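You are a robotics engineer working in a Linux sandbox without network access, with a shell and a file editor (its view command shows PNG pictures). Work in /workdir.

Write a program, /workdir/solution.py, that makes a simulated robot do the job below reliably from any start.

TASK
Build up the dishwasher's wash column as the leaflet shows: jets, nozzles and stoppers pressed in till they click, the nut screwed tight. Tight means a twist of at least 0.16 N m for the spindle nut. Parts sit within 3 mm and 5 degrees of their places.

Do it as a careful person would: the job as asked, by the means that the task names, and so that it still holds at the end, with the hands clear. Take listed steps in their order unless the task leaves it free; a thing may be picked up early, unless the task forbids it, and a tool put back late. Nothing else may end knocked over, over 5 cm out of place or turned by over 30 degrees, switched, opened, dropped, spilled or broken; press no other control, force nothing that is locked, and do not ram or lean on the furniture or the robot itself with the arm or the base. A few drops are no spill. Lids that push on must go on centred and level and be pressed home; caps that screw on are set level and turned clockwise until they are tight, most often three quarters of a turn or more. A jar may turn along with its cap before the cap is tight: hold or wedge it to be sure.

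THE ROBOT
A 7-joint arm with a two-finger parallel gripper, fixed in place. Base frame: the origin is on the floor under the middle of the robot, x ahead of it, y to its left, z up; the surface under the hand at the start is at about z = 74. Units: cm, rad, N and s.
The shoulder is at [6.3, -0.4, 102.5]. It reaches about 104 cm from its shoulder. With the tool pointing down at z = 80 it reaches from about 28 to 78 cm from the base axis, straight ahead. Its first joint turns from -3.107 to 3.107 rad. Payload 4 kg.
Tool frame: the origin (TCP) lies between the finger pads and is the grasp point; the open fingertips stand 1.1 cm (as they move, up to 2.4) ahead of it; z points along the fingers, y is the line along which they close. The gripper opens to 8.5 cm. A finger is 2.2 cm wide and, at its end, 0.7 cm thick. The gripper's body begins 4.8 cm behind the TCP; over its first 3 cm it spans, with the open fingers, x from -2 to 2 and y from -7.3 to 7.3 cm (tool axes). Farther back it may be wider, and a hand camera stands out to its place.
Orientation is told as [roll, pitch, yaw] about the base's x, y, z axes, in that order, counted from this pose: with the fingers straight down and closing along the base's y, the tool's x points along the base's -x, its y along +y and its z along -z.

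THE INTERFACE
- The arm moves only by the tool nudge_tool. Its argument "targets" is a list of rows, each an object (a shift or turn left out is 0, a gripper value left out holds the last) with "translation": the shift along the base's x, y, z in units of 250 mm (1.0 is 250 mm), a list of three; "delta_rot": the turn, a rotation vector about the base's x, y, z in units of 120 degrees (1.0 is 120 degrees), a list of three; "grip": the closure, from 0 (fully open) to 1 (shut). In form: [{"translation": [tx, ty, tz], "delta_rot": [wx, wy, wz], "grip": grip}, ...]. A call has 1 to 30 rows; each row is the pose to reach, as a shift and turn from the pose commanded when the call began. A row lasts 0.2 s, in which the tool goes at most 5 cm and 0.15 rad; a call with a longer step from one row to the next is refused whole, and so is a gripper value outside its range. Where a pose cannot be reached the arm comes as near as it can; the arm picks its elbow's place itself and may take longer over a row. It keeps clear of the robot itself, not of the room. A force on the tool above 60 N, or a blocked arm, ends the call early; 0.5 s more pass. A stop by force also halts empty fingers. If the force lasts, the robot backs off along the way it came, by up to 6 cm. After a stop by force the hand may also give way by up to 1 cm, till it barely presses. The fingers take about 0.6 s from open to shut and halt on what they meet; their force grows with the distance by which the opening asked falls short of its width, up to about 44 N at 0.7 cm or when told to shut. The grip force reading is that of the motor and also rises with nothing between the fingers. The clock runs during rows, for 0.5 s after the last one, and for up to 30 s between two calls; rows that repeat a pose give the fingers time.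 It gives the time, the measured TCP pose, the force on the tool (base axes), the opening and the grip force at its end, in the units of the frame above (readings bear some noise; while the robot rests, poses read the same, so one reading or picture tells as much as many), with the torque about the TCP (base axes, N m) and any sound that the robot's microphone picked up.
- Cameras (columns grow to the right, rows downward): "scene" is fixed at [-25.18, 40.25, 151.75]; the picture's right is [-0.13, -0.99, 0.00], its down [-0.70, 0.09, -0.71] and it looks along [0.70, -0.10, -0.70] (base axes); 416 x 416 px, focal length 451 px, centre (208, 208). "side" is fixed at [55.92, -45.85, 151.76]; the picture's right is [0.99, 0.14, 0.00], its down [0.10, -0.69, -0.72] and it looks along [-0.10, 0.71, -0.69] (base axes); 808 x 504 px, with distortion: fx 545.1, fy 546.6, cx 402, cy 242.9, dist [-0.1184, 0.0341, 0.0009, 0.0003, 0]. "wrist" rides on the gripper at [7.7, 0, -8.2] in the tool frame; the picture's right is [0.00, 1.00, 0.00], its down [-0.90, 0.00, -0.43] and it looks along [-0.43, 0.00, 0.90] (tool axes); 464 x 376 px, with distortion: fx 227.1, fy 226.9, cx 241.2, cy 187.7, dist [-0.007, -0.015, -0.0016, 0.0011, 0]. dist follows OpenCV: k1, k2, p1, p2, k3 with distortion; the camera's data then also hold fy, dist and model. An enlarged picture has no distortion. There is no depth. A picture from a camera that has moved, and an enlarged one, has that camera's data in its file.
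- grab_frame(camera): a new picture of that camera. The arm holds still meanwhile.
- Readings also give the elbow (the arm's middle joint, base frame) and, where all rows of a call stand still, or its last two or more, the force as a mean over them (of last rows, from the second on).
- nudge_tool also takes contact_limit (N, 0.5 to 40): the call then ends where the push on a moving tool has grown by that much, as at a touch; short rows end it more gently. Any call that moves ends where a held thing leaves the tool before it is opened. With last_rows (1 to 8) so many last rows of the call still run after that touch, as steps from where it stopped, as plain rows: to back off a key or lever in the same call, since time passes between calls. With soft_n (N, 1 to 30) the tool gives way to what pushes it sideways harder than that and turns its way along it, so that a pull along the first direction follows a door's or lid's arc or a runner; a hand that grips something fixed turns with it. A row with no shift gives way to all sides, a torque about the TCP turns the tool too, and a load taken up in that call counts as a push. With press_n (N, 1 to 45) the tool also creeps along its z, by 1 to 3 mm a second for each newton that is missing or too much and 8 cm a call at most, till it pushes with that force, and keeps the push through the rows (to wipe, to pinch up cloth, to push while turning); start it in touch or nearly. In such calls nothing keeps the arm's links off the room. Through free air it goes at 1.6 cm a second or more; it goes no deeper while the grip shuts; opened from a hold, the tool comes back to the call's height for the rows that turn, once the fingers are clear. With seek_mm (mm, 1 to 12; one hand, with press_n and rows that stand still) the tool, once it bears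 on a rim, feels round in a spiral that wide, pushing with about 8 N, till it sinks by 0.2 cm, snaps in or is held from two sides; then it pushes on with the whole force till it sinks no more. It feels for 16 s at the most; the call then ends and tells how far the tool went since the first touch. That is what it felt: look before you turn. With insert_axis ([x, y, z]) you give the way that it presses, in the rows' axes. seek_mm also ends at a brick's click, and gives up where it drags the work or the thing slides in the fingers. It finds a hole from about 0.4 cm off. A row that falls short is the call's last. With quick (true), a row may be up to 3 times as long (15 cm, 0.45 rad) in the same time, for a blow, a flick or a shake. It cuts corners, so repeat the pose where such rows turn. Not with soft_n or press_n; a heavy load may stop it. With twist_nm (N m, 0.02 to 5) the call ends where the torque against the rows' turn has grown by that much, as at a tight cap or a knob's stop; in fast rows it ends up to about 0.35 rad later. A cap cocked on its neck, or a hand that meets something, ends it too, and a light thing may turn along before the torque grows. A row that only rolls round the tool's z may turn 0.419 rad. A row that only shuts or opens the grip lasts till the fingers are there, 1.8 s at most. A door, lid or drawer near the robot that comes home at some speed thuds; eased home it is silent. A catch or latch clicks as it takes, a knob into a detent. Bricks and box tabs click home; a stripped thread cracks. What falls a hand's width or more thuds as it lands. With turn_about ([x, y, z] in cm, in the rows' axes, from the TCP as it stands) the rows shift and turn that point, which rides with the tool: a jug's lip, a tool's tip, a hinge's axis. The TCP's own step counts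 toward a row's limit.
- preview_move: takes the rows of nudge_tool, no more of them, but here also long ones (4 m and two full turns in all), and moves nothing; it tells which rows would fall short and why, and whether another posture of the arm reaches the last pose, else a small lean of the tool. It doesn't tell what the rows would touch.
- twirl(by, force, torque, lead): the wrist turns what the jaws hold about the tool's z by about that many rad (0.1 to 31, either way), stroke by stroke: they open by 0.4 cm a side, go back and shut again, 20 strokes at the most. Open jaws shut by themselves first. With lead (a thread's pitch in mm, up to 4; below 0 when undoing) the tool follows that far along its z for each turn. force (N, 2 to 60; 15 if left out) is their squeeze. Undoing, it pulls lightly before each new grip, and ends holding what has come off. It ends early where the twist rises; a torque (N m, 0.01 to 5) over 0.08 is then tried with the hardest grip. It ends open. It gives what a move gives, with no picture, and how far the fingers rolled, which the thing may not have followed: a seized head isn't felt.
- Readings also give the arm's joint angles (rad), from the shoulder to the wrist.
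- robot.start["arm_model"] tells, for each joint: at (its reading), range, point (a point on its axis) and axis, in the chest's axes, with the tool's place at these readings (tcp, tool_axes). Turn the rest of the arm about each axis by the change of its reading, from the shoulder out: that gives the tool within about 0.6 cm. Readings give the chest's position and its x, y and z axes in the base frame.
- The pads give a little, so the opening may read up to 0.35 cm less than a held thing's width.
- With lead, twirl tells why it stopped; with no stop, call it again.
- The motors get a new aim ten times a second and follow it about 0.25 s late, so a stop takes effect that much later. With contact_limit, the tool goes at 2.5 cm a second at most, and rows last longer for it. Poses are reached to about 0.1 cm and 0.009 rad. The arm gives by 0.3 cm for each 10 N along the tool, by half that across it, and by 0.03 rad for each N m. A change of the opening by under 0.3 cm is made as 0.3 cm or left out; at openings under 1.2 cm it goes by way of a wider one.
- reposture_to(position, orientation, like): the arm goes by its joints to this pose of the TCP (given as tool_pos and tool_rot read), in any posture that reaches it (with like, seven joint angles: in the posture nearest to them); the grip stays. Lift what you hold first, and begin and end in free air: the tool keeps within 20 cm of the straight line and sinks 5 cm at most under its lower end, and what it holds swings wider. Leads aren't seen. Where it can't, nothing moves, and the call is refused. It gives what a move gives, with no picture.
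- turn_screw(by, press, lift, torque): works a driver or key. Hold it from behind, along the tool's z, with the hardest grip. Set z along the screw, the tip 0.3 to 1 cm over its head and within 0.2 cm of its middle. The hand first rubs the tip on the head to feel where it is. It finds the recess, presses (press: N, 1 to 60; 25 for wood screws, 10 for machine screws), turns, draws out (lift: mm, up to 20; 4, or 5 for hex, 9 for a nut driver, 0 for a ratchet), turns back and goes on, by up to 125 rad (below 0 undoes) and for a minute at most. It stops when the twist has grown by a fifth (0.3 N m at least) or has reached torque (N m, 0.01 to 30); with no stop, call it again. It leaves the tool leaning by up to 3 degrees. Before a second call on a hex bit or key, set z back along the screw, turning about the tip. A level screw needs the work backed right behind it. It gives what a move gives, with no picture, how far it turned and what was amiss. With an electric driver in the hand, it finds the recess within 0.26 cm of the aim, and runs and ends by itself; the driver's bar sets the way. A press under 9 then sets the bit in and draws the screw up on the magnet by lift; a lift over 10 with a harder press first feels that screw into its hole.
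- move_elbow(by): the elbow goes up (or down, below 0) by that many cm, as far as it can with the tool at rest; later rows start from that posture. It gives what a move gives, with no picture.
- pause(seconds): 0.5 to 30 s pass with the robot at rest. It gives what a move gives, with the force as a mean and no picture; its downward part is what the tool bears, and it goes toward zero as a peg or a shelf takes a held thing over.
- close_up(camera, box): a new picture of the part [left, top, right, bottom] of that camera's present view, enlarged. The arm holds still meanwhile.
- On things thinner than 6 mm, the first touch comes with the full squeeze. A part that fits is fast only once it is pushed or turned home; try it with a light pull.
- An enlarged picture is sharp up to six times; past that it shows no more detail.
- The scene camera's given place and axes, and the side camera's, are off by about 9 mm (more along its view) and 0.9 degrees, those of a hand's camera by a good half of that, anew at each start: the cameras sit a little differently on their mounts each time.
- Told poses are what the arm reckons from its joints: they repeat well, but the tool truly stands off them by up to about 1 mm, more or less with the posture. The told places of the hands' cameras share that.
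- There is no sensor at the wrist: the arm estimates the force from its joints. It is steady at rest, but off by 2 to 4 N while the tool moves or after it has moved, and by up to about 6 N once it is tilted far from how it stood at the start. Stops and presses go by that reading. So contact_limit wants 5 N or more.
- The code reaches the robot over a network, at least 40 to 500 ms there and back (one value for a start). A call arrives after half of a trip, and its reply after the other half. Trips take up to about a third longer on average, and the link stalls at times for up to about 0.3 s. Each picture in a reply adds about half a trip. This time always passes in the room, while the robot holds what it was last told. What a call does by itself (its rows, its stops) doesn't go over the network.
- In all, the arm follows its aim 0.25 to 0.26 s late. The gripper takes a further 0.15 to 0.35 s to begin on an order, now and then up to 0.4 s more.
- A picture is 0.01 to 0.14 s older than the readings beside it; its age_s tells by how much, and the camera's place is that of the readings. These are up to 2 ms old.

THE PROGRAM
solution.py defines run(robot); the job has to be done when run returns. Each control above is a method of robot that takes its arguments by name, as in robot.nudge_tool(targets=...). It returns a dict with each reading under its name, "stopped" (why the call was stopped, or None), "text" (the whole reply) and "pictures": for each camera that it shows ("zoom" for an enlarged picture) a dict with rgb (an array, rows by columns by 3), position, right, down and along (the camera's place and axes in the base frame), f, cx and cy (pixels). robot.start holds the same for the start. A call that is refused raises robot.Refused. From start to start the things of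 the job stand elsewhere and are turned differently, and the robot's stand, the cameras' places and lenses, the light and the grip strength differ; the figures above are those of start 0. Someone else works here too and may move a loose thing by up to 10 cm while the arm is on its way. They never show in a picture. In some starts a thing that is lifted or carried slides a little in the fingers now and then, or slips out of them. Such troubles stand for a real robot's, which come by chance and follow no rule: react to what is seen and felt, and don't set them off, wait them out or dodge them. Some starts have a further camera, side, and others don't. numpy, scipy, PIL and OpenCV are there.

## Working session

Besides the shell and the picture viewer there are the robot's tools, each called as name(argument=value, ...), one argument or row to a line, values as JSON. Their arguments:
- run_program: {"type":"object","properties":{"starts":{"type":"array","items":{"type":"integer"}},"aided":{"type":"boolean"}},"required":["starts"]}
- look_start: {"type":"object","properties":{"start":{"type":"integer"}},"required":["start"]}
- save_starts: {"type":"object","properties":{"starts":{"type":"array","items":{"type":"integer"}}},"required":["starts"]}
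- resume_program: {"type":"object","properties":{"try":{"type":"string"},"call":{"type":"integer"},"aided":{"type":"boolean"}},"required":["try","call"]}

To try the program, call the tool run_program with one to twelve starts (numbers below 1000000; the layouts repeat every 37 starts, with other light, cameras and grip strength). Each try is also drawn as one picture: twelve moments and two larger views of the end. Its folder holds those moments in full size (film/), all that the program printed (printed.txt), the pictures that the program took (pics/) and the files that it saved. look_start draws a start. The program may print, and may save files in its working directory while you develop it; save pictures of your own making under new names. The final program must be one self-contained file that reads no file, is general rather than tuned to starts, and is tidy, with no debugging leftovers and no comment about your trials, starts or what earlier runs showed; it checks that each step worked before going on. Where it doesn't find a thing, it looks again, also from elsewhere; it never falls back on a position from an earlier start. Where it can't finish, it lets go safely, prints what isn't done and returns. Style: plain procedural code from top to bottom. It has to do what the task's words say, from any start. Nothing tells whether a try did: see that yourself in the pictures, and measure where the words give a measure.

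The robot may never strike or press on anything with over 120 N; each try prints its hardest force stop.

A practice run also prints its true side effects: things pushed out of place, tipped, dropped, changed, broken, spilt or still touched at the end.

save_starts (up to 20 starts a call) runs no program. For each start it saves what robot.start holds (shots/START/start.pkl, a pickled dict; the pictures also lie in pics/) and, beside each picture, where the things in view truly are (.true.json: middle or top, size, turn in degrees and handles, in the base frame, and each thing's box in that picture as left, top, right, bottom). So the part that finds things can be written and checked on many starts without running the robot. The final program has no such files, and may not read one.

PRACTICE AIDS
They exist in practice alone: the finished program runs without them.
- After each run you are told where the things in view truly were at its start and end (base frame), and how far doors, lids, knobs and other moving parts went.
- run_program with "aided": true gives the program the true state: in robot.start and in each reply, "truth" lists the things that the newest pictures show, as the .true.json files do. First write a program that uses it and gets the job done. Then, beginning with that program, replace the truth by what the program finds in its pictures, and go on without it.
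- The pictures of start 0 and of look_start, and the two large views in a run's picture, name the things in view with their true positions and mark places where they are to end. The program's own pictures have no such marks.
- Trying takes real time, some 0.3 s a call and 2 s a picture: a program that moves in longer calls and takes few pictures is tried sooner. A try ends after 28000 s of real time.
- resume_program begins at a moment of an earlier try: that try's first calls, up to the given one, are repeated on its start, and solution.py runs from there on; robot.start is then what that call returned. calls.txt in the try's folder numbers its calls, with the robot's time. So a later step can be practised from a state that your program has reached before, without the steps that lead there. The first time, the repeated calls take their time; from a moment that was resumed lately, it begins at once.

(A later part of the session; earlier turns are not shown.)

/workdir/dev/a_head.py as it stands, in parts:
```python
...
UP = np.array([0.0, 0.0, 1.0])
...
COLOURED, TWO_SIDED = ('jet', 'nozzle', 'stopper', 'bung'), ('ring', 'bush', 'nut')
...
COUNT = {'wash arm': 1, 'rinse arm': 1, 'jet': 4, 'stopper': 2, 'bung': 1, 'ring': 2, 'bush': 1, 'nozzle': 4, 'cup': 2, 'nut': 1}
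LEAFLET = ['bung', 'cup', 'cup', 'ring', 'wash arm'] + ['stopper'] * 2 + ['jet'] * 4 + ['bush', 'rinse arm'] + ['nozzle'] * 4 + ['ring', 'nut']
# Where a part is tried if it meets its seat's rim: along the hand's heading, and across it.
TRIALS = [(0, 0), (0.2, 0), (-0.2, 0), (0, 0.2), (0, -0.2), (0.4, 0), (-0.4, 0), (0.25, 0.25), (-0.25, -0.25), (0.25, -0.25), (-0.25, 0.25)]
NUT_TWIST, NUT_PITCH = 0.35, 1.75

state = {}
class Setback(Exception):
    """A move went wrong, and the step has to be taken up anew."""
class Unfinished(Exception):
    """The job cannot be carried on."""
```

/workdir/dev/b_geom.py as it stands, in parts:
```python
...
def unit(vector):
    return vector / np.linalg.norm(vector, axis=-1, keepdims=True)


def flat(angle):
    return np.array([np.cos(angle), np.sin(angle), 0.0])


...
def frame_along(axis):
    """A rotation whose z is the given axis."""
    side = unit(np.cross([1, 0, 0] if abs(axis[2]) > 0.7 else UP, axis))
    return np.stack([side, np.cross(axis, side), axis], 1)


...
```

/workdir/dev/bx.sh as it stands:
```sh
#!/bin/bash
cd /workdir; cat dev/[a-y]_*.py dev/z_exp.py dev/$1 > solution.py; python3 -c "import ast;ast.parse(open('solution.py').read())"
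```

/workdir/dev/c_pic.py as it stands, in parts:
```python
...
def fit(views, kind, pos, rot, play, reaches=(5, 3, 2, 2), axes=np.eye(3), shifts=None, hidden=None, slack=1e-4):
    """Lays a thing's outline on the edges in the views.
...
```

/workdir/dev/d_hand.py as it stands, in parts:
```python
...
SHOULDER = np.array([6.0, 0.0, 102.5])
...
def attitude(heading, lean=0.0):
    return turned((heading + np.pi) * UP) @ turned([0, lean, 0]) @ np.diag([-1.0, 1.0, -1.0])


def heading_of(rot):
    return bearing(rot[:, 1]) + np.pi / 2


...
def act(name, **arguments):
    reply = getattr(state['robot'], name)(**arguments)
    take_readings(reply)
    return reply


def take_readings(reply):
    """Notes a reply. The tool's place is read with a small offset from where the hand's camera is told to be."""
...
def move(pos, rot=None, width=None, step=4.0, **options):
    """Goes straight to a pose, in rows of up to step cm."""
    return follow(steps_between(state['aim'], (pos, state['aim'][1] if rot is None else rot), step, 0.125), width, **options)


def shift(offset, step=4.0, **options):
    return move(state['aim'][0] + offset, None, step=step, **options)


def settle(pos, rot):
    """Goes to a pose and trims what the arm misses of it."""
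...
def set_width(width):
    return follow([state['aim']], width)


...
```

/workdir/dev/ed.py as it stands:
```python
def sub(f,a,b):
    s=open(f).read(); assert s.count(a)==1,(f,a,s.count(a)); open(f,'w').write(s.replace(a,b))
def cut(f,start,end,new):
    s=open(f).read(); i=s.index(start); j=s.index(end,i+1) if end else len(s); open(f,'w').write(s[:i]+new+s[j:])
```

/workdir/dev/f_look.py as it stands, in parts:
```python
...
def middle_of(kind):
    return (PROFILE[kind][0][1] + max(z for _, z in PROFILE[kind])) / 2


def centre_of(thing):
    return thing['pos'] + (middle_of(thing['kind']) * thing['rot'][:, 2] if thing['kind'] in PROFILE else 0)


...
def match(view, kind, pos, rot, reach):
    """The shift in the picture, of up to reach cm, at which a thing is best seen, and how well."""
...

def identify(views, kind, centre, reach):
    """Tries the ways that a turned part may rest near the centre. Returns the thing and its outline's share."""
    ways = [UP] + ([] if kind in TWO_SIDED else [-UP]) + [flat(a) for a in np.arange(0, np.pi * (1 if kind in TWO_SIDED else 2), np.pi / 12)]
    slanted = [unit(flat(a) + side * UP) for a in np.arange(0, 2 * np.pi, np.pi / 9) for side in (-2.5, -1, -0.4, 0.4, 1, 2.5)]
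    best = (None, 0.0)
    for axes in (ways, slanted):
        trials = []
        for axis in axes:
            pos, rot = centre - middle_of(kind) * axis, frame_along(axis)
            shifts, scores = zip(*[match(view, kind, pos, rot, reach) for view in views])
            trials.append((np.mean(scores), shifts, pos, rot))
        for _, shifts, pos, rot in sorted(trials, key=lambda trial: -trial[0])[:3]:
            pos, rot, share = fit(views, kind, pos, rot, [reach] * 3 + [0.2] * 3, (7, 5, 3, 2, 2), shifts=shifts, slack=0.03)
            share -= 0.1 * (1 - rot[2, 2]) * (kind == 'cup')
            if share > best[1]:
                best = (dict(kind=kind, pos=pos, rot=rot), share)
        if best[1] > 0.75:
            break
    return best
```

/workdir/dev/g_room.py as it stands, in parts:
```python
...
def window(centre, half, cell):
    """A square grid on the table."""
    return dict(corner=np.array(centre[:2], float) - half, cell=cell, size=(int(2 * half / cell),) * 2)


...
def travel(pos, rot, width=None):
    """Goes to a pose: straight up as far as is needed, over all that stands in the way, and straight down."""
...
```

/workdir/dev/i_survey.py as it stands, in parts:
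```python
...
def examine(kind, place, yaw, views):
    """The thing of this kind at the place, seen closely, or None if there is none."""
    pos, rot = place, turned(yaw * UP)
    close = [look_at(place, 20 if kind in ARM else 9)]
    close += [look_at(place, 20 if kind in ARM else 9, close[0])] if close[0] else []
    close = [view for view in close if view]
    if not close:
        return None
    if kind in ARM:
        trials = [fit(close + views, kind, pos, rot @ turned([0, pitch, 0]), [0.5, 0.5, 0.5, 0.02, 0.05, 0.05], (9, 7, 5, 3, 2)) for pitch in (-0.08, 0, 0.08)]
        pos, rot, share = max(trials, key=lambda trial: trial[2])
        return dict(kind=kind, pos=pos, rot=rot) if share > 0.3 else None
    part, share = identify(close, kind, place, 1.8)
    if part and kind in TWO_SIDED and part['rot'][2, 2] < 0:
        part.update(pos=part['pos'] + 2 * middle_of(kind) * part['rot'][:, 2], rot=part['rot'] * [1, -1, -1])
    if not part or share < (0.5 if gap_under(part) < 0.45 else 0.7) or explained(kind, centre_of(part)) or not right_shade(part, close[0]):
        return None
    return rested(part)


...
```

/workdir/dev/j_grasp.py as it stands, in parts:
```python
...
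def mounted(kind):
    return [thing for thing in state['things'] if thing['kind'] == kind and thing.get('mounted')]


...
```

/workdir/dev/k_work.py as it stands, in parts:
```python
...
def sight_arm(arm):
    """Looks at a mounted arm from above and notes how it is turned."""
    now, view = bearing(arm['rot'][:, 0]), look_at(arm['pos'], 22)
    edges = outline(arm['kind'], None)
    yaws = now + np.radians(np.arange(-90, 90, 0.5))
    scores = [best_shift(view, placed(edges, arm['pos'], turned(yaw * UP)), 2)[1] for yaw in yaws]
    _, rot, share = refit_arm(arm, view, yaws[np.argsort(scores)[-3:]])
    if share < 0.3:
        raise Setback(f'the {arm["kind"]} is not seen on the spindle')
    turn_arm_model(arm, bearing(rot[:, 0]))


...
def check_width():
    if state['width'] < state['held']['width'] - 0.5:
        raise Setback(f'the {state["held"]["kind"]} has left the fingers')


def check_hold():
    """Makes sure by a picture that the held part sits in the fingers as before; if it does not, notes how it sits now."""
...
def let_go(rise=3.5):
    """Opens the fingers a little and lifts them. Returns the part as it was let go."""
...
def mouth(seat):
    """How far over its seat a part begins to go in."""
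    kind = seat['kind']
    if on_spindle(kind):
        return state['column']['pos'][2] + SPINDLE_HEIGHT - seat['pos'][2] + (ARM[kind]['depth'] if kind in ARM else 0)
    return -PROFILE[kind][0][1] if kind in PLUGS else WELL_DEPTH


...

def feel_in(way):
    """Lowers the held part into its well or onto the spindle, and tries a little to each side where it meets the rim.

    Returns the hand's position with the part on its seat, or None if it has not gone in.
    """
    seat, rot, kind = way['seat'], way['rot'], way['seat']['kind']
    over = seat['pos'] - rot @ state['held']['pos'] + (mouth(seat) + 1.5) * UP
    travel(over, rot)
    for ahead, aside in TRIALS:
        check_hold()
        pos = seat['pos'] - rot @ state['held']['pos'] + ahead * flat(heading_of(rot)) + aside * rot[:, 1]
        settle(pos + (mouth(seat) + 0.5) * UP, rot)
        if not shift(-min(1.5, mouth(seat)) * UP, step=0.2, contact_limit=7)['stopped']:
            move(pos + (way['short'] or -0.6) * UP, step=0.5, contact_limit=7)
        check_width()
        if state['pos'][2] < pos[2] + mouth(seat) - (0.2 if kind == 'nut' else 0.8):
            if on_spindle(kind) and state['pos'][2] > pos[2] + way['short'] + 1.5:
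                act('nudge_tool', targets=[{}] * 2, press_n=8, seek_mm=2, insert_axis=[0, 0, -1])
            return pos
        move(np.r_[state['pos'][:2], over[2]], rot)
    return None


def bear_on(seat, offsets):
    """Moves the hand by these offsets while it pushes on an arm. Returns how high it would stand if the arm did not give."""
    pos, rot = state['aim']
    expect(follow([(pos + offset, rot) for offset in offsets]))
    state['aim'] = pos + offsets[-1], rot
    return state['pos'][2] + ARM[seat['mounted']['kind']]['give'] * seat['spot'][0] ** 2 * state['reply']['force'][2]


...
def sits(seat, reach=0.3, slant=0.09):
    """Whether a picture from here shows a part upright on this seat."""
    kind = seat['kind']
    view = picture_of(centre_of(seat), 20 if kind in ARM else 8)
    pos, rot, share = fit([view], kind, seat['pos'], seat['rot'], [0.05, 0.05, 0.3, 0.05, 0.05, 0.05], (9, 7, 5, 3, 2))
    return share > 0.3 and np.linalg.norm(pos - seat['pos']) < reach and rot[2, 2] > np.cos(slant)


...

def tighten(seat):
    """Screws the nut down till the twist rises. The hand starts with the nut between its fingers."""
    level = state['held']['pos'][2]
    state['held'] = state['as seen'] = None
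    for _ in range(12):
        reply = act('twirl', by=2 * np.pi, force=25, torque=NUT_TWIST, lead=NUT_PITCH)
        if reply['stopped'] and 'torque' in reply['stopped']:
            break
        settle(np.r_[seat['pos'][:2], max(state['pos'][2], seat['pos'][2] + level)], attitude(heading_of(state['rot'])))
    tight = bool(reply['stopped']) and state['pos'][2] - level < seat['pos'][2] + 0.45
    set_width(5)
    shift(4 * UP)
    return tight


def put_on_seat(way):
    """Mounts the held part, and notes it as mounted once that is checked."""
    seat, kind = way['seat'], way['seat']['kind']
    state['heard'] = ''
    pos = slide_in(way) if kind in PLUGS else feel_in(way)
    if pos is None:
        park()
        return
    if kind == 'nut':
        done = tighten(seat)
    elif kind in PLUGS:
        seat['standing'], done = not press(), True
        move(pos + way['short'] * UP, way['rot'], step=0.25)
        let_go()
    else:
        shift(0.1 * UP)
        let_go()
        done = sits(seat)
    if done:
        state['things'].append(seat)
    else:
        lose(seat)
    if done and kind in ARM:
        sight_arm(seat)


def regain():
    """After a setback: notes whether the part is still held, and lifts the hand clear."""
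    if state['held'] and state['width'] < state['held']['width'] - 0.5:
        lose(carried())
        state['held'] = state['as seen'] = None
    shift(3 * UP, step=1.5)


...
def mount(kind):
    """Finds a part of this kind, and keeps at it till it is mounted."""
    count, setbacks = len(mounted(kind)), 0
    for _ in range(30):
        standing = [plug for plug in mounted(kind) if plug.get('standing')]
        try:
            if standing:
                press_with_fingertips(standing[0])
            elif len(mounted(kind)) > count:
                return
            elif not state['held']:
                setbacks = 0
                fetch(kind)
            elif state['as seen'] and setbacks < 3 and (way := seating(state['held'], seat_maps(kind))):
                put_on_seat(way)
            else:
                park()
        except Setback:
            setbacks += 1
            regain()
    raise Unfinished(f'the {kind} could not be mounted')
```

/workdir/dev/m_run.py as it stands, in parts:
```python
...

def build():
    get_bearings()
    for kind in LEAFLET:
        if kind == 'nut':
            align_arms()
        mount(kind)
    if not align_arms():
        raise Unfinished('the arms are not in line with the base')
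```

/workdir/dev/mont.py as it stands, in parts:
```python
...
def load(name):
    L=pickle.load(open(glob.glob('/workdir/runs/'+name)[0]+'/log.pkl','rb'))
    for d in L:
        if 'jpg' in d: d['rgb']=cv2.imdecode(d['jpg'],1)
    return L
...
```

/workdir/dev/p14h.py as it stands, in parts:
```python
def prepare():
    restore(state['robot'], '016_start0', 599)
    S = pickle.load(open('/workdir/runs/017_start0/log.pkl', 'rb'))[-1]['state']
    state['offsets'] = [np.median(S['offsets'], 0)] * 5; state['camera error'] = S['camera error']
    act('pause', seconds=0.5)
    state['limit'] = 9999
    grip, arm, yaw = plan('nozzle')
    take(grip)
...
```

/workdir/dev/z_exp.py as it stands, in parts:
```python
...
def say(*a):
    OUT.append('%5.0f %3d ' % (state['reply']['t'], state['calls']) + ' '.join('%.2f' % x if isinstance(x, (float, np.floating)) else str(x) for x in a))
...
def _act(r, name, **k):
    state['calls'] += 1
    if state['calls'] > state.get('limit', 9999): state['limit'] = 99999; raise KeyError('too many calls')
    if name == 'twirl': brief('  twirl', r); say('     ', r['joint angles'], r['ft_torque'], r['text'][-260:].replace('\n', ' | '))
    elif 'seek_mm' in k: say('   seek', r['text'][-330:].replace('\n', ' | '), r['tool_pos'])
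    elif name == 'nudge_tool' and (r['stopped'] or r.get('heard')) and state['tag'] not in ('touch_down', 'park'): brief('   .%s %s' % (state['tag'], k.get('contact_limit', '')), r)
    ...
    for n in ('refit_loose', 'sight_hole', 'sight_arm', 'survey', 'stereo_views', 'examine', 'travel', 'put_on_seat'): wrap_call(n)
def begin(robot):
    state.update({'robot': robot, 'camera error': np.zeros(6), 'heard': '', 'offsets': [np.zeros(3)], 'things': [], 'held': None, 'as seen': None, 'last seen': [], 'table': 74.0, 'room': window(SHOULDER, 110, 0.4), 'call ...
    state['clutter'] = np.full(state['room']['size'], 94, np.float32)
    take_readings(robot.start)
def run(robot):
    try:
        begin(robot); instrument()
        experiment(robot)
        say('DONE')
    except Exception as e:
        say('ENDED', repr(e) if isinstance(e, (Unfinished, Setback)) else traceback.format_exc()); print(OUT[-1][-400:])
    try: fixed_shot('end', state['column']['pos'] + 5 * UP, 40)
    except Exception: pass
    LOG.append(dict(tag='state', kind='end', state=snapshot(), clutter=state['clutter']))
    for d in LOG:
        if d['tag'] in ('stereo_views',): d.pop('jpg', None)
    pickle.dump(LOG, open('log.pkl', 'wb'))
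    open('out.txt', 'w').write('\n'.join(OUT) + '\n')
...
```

View /workdir/m.png

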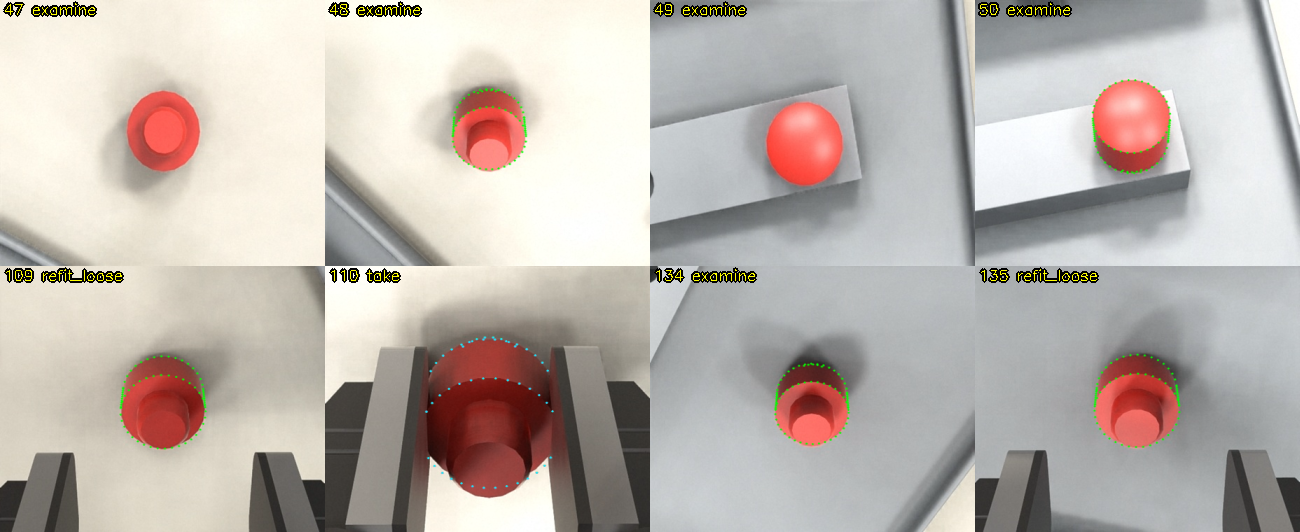

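```bash
cd /workdir/dev; python3 - <<'EOF'
from ed import *
cut('f_look.py','def identify',None,'''def identify(views, kind, centre, reach):
    """Tries the ways that a turned part may rest near the centre. Returns the thing and its outline's share.

    The closed end of a cup or a stopper shows only edges that the other end has too, so it needs the better share.
    """
    ways = [UP] + ([] if kind in TWO_SIDED else [-UP]) + [flat(a) for a in np.arange(0, np.pi * (1 if kind in TWO_SIDED else 2), np.pi / 12)]
    slanted = [unit(flat(a) + side * UP) for a in np.arange(0, 2 * np.pi, np.pi / 9) for side in (-2.5, -1, -0.4, 0.4, 1, 2.5)]
    fits = []
    for axes in (ways, slanted):
        trials = []
        for axis in axes:
            pos, rot = centre - middle_of(kind) * axis, frame_along(axis)
            shifts, scores = zip(*[match(view, kind, pos, rot, reach) for view in views])
            trials.append((np.mean(scores), shifts, pos, rot))
        third = sorted(trial[0] for trial in trials)[-3]
        fits += [fit(views, kind, pos, rot, [reach] * 3 + [0.2] * 3, (7, 5, 3, 2, 2), shifts=shifts, slack=0.03)
                 for score, shifts, pos, rot in trials if score >= third or abs(rot[2, 2]) > 0.99]
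        pos, rot, share = max(fits, key=lambda trial: trial[2] + {'cup': 0.1, 'stopper': -0.08}.get(kind, 0) * trial[1][2, 2])
        if share > 0.75:
            break
    return dict(kind=kind, pos=pos, rot=rot), share
''')
sub('i_survey.py',"    if part and kind in TWO_SIDED and","    if kind in TWO_SIDED and")
sub('i_survey.py',"    if not part or share <","    if share <")
EOF
cat lib.py; cat > t33.py <<'EOF'
import sys; sys.path.insert(0,'/workdir/dev')
from lib import *
import lib, glob, os
for run in sys.argv[1:]:
    L=load(run); byn={d['n']:d for d in L if 'n' in d}
    for n,d in byn.items():
        if 'ask' in d and d['ask'][0] in ('stopper','cup','bung') and n-1 in byn and n<140:
            kind,c=d['ask']; out=[]
            views=[byn[n-1],d]
            for axis in (UP,-UP):
                pos,rot=c-middle_of(kind)*axis,frame_along(axis)
                sh=[match(v,kind,pos,rot,1.8)[0] for v in views]
                out.append(round(float(fit(views,kind,pos,rot,[1.8]*3+[0.2]*3,(7,5,3,2,2),shifts=sh,slack=0.03)[2]),2))
            p,s=identify(views,kind,c,1.8)
            print(run,n,kind,out,round(float(s),2),centre_of(p).round(2),p['rot'][:,2].round(2))
EOF
python3 t33.py 016_start3 016_start0 016_start10 012_start1 012_start2 012_start4 012_start5 2>&1 | tail -50
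```

```text
import glob
for f in sorted(glob.glob('/workdir/dev/[a-y]_*.py')): exec(compile(open(f).read(),f,'exec'))
from mont import mont, load, sm
from vis0 import truth, grid
np.set_printoptions(precision=3,suppress=True,linewidth=170)
def old_view(d):
    state.update(pos=d['p'],rot=d['R'],width=d['width']); return d
def draw(v,m,s=2,im=None,col=(255,0,255)):
    if im is None: im=cv2.resize(v['rgb'],None,fx=s,fy=s,interpolation=cv2.INTER_CUBIC)
    for u in project(v,m[:,:3]):
        if np.abs(u).max()<5000: cv2.circle(im,tuple(int(round(x)) for x in ((u+0.5)*s-0.5)*16),14,col,-1,cv2.LINE_AA,4)
    return im
Traceback (most recent call last):
  File "/workdir/dev/t33.py", line 12, in <module>
    sh=[match(v,kind,pos,rot,1.8)[0] for v in views]
        ~~~~~^^^^^^^^^^^^^^^^^^^^
  File "/workdir/dev/f_look.py", line 47, in match
    return silhouette_shift(view, kind, pos, rot, reach)
  File "/workdir/dev/f_look.py", line 26, in silhouette_shift
    mask = cv2.resize(colour_mask(view['smooth'], kind), None, fx=1 / stride, fy=1 / stride, interpolation=cv2.INTER_AREA)
                                  ~~~~^^^^^^^^^^
KeyError: 'smooth'
```

```bash
cd /workdir/dev; cat mont.py; sed -i 's/views=\[byn\[n-1\],d\]/views=[sm(byn[n-1]),sm(d)]/' t33.py; python3 t33.py 016_start3 016_start0 016_start10 012_start1 012_start2 012_start4 012_start5 2>&1 | tail -50
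```

```text
import sys,pickle,cv2,numpy as np,glob
def mont(ims,cols,out='/workdir/m.png',labels=None,scale=1):
    ims=[cv2.resize(i,None,fx=scale,fy=scale,interpolation=cv2.INTER_AREA if scale<1 else cv2.INTER_CUBIC) if scale!=1 else i for i in ims]
    h=max(i.shape[0] for i in ims); w=max(i.shape[1] for i in ims)
    rows=(len(ims)+cols-1)//cols
    M=np.zeros((h*rows,w*cols,3),np.uint8)
    for k,i in enumerate(ims):
        if i.ndim==2: i=np.dstack([i]*3)
        i=np.ascontiguousarray(i).copy()
        if labels: cv2.putText(i,str(labels[k]),(3,14),0,0.5,(0,0,0),3); cv2.putText(i,str(labels[k]),(3,14),0,0.5,(255,255,0),1)
        M[k//cols*h:k//cols*h+i.shape[0],k%cols*w:k%cols*w+i.shape[1]]=i
    cv2.imwrite(out,M[:,:,::-1])
def load(name):
    L=pickle.load(open(glob.glob('/workdir/runs/'+name)[0]+'/log.pkl','rb'))
    for d in L:
        if 'jpg' in d: d['rgb']=cv2.imdecode(d['jpg'],1)
    return L
def sm(v):
    v['smooth']=cv2.GaussianBlur(v['rgb'].astype(np.float32),(0,0),1.0); return v
if __name__=='__main__':
    L=load(sys.argv[1])
    a=sys.argv[2]
    idx=eval(a) if a[0] in '[r' and a[:4] in ('rang',) or a[0]=='[' else [i for i,d in enumerate(L) if any(x in d['tag'] for x in a.split(','))]
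    cols=int(sys.argv[3]) if len(sys.argv)>3 else 4
    sc=float(sys.argv[4]) if len(sys.argv)>4 else 1
    mont([L[i]['rgb'] for i in idx],cols,sys.argv[5] if len(sys.argv)>5 else '/workdir/m.png',[f"{i} {L[i]['tag']}" for i in idx],sc)
016_start3 48 stopper [0.9, 0.77] 0.77 [23.79 55.91 75.2 ] [ 0.02 -0.   -1.  ]
016_start3 50 stopper [0.96, 0.61] 0.96 [45.28 55.2  75.73] [0.01 0.   1.  ]
016_start3 52 bung [0.83, 0.23] 0.83 [77.28 16.54 76.39] [0.   0.01 1.  ]
016_start3 68 cup [0.79, 0.76] 0.79 [44.72 47.22 76.17] [0. 0. 1.]
016_start3 70 cup [0.82, 0.64] 0.82 [76.99 26.44 76.21] [ 0.01 -0.    1.  ]
016_start3 134 stopper [0.91, 0.78] 0.78 [60.02  7.27 75.59] [ 0.    0.02 -1.  ]
016_start0 48 stopper [0.97, 0.58] 0.97 [36.32 49.25 75.54] [-0.  0.  1.]
016_start0 50 stopper [0.97, 0.61] 0.97 [38.13 55.35 75.7 ] [ 0.   -0.01  1.  ]
016_start0 52 bung [0.84, 0.28] 0.84 [72.85 19.26 76.37] [-0.    0.01  1.  ]
016_start0 68 cup [0.83, 0.61] 0.83 [68.72 26.33 76.21] [-0.  0.  1.]
016_start0 70 cup [0.71, 0.65] 0.71 [42.96 51.06 76.23] [-0. -0.  1.]
016_start10 48 stopper [0.96, 0.63] 0.96 [28.5  62.07 75.17] [ 0.01 -0.    1.  ]
016_start10 50 stopper [0.97, 0.65] 0.97 [48.72 58.84 75.72] [ 0.01 -0.    1.  ]
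016_start10 52 bung [0.85, 0.25] 0.85 [80.52 22.08 76.32] [ 0.02 -0.01  1.  ]
016_start10 68 cup [0.72, 0.6] 0.72 [74.26 24.09 76.13] [ 0.   -0.01  1.  ]
016_start10 70 cup [0.81, 0.66] 0.81 [52.26 53.17 76.15] [ 0.01 -0.    1.  ]
```

```bash
cd /workdir/dev; sed -i "s/'stopper': -0.08/'stopper': -0.115/" f_look.py; python3 - <<'EOF'
import json,glob,collections
for s in range(20):
    T={}
    for f in glob.glob(f'/workdir/shots/{s}/pics/*.true.json'):
        for t in json.load(open(f))['things']: T[(t['name'],tuple(t['centre']))]=t
    print(s,len(T),' '.join(f"{k[0].split()[-1] if 'arm' not in k[0].split()[-1] else k[0].split()[0]+'arm'}:{t['tilt']}" for k,t in T.items() if t['tilt']>3))
EOF
sed -n 1,60p i_survey.py
```

```text
0 16 jet:90 jet:90 jet:90 nozzle:90
1 16 rinsearm:6 jet:90 jet:90 jet:90 jet:90 nozzle:90
2 16 jet:90 jet:90 jet:90 jet:90 stopper:180 nozzle:90
3 16 jet:90 jet:90 jet:90 jet:90 stopper:180 nozzle:90
4 16 jet:90 jet:90 jet:90 jet:90 nozzle:90
5 16 jet:90 jet:90 jet:90 nozzle:95
6 16 jet:90 jet:90 jet:90 jet:90 nozzle:90
7 16 jet:137 jet:90 jet:90 jet:90 nozzle:90
8 16 jet:90 jet:90 jet:180 jet:90 stopper:90 nozzle:90
9 16 jet:136 jet:90 jet:90 nozzle:90
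10 16 jet:90 jet:90 jet:90 nozzle:90
11 16 jet:90 jet:90 jet:90 nozzle:90
12 16 jet:90 jet:90 jet:90 jet:90 stopper:9 nozzle:90
13 16 jet:90 jet:123 jet:90 jet:90 nozzle:90
14 16 jet:90 jet:90 jet:90 nozzle:90
15 16 jet:90 jet:90 jet:90 jet:90 nozzle:98
16 16 jet:90 jet:90 jet:90 jet:90 stopper:9 nozzle:90
17 16 jet:90 jet:90 jet:90 jet:90 nozzle:90
18 16 jet:90 jet:90 jet:90 jet:90 nozzle:90
19 16 jet:90 jet:90 jet:90 jet:90 nozzle:90


# ---------------------------------------------------------------- surveying the table

def put_camera(eye, heading, lean):
    rot = attitude(heading, lean)
    travel(eye - rot @ CAMERA, rot, FULL_WIDTH)


def straighten_arm():
    """Takes the hand high over the table, and the arm into the posture with the elbow up."""
    move(np.r_[state['pos'][:2], max(state['pos'][2], state['table'] + 36)])
    joints, angle = state['reply']['joint angles'], azimuth(state['pos'])
    if abs(joints[2]) > 0.3:
        pos, heading = polar(50, angle, state['table'] + 38), angle + np.sign(joints[6]) * np.pi / 2
        try:
            act('reposture_to', position=pos.tolist(), orientation=[0.0, 0.0, float(wrap(heading + np.pi))], like=posture(pos, attitude(heading)).tolist())
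        except state['robot'].Refused:
            act('move_elbow', by=20)


def survey(middle, spread, radius=58.0):
    """Pictures of the table from an arc high over it."""
    angles, side = middle + np.linspace(spread, -spread, round(spread / 0.13) + 1), np.copysign(1, state['reply']['joint angles'][6])
    views = []
    for angle in angles if azimuth(state['pos']) > middle else angles[::-1]:
        put_camera(polar(radius, angle, state['table'] + 45), angle + side * np.pi / 2, 0.25)
        views += [picture_of(polar(reach, angle + side * 3.3 / reach, state['table']), 44) for reach in (42, 78)]
    return views


def stereo_views(angle):
    """Three pictures of the far side of the table, taken a little apart."""
    put_camera(polar(56, angle, state['table'] + 45), angle, 0.75)
    pos, rot = state['aim']
    views = []
    for offset in ([0, 0, 0], [0, 3.5, 0], [3.2, 0, 1.5]):
        expect(move(pos + rot @ offset))
        views.append(picture_of(state['pos'] + state['rot'] @ [-10, 0, 30], np.inf))
    return views


def feel_block(column):
    """The height of the column's block, felt with the fingertips near one of its corners."""
    high, corner = state['aim'][0][2], column['pos'] + column['rot'] @ [7.5, -4.5, 0]
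    heading = min(bearing(corner - column['pos']) + np.pi / 4 * np.array([1, 3, 5, 7]), key=lambda a: abs(wrap(a - azimuth(corner))))
    travel(np.r_[corner[:2], high], attitude(heading), 0)
    shift((corner[2] + tip_reach(0) + 3 - high) * UP)
    heights = [column['pos'][2] + 3]
    for _ in range(4):
        shift((column['pos'][2] - 3 + tip_reach(0) - state['pos'][2]) * UP, step=0.15, contact_limit=5)
        heights.append(state['pos'][2] - tip_reach(0))
        shift(0.6 * UP)
        if abs(heights[-1] - heights[-2]) < 0.06:
            break
    shift((high - state['pos'][2]) * UP)
    return heights[-1]


def calibrate(column, views):
```

```bash
cd /workdir/dev; python3 - <<'EOF'
from ed import *
cut('k_work.py','def feel_in','def bear_on','''def feel_in(way):
    """Lowers the held part into its well or onto the spindle, and feels round where it meets a rim or the spindle's shoulder.

    Returns the hand's position with the part on its seat, or None if it has not gone in.
    """
    seat, rot, kind = way['seat'], way['rot'], way['seat']['kind']
    over = seat['pos'] - rot @ state['held']['pos'] + (mouth(seat) + 1.5) * UP
    enough = mouth(seat) - 0.18 if kind == 'nut' else min(way['short'] + 1.5, mouth(seat) - 0.8)
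    travel(over, rot)
    for ahead, aside in ((0, 0), (0, 0), (0.35, 0), (-0.35, 0), (0, 0.35), (0, -0.35)):
        check_hold()
        pos = seat['pos'] - rot @ state['held']['pos'] + ahead * flat(heading_of(rot)) + aside * rot[:, 1]
        settle(pos + (mouth(seat) + 0.5) * UP, rot)
        if not shift(-min(1.5, mouth(seat)) * UP, step=0.2, contact_limit=7)['stopped']:
            move(pos + (way['short'] or -0.6) * UP, step=0.5, contact_limit=7)
        for spiral in (3, 2):
            if state['pos'][2] > pos[2] + enough:
                act('nudge_tool', targets=[{}] * 2, press_n=8, seek_mm=spiral, insert_axis=[0, 0, -1])
        check_width()
        if state['pos'][2] < pos[2] + max(enough, mouth(seat) - 0.8):
            return pos
        move(np.r_[state['pos'][:2], over[2]], rot)
    return None


''')
cut('k_work.py','def tighten','def put_on_seat','''def tighten(seat):
    """Screws the nut down till the twist has risen twice running. The hand starts with the nut between its fingers."""
    level, rises = state['held']['pos'][2], 0
    state['held'] = state['as seen'] = None
    for _ in range(14):
        stopped = act('twirl', by=2 * np.pi, force=25, torque=NUT_TWIST, lead=NUT_PITCH)['stopped']
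        rises = rises + 1 if stopped and 'torque' in stopped else 0
        if rises == 2:
            break
        settle(np.r_[seat['pos'][:2], max(state['pos'][2], seat['pos'][2] + level)], attitude(heading_of(state['rot'])))
    set_width(5)
    shift(4 * UP)
    return rises == 2 and sits(seat)


''')
cut('a_head.py',"# Where a part is tried","NUT_TWIST","")
sub('d_hand.py',"""    reply = getattr(state['robot'], name)(**arguments)
""","""    try:
        reply = getattr(state['robot'], name)(**arguments)
    except state['robot'].Refused as refusal:
        raise Setback(f'{name} was refused: {refusal}') from refusal
""")
sub('i_survey.py',"except state['robot'].Refused:","except Setback:")
cut('m_run.py','def build',None,'''def persist(step):
    """Does a step, and takes it up anew after a setback."""
    for _ in range(3):
        try:
            return step()
        except Setback as setback:
            trouble = setback
            regain()
    raise Unfinished(str(trouble))


def build():
    persist(get_bearings)
    for kind in LEAFLET:
        mount(kind)
    if not persist(align_arms):
        raise Unfinished('the arms are not in line with the base')


def withdraw():
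    """Lays down what the hand holds, and lifts it clear."""
    if state['held']:
        try:
            persist(park)
        except Unfinished:
            shift(-30 * UP, step=0.4, contact_limit=7)
            let_go()
    move(np.r_[state['pos'][:2], max(state['pos'][2], state['table'] + 25)], contact_limit=15)


def prepare(robot):
    state.update({'robot': robot, 'offsets': [np.zeros(3)], 'camera error': np.zeros(6), 'heard': '', 'table': 74.0,
                  'room': window(SHOULDER, 110, 0.4), 'things': [], 'last seen': [], 'held': None, 'as seen': None})
    state['clutter'] = np.full(state['room']['size'], state['table'] + 20, np.float32)
    take_readings(robot.start)


def run(robot):
    prepare(robot)
    try:
        build()
        print('The wash column is built up.')
    except (Unfinished, Setback) as trouble:
        left = {kind: COUNT[kind] - sum(not part.get('standing') for part in mounted(kind)) for kind in LEAFLET}
        print(f'Not done: {trouble}. Still to be mounted:', ', '.join(f'{count} x {kind}' for kind, count in left.items() if count) or 'nothing')
    withdraw()
''')
cut('z_exp.py','def begin(robot)','def run(robot)','''def begin(robot):
    state['calls'] = 0
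    prepare(robot)
''')
sub('z_exp.py',"say('   seek', r['text'][-330:]","say('   seek', r['text'][r['text'].rfind(']]') + 2:][:200]")
sub('z_exp.py',"; say('     ', r['joint angles'], r['ft_torque'], r['text'][-260:].replace('\\n', ' | '))","; say('     ', r['text'][r['text'].rfind(']]') + 2:][:40].replace('\\n', ' | '))")
EOF
sed -i 's/def prepare()/def prepare0()/; s/    prepare()/    prepare0()/' p13.py p14.py p14h.py p15.py
./bx.sh p8.py
```

```text
(no output)
```

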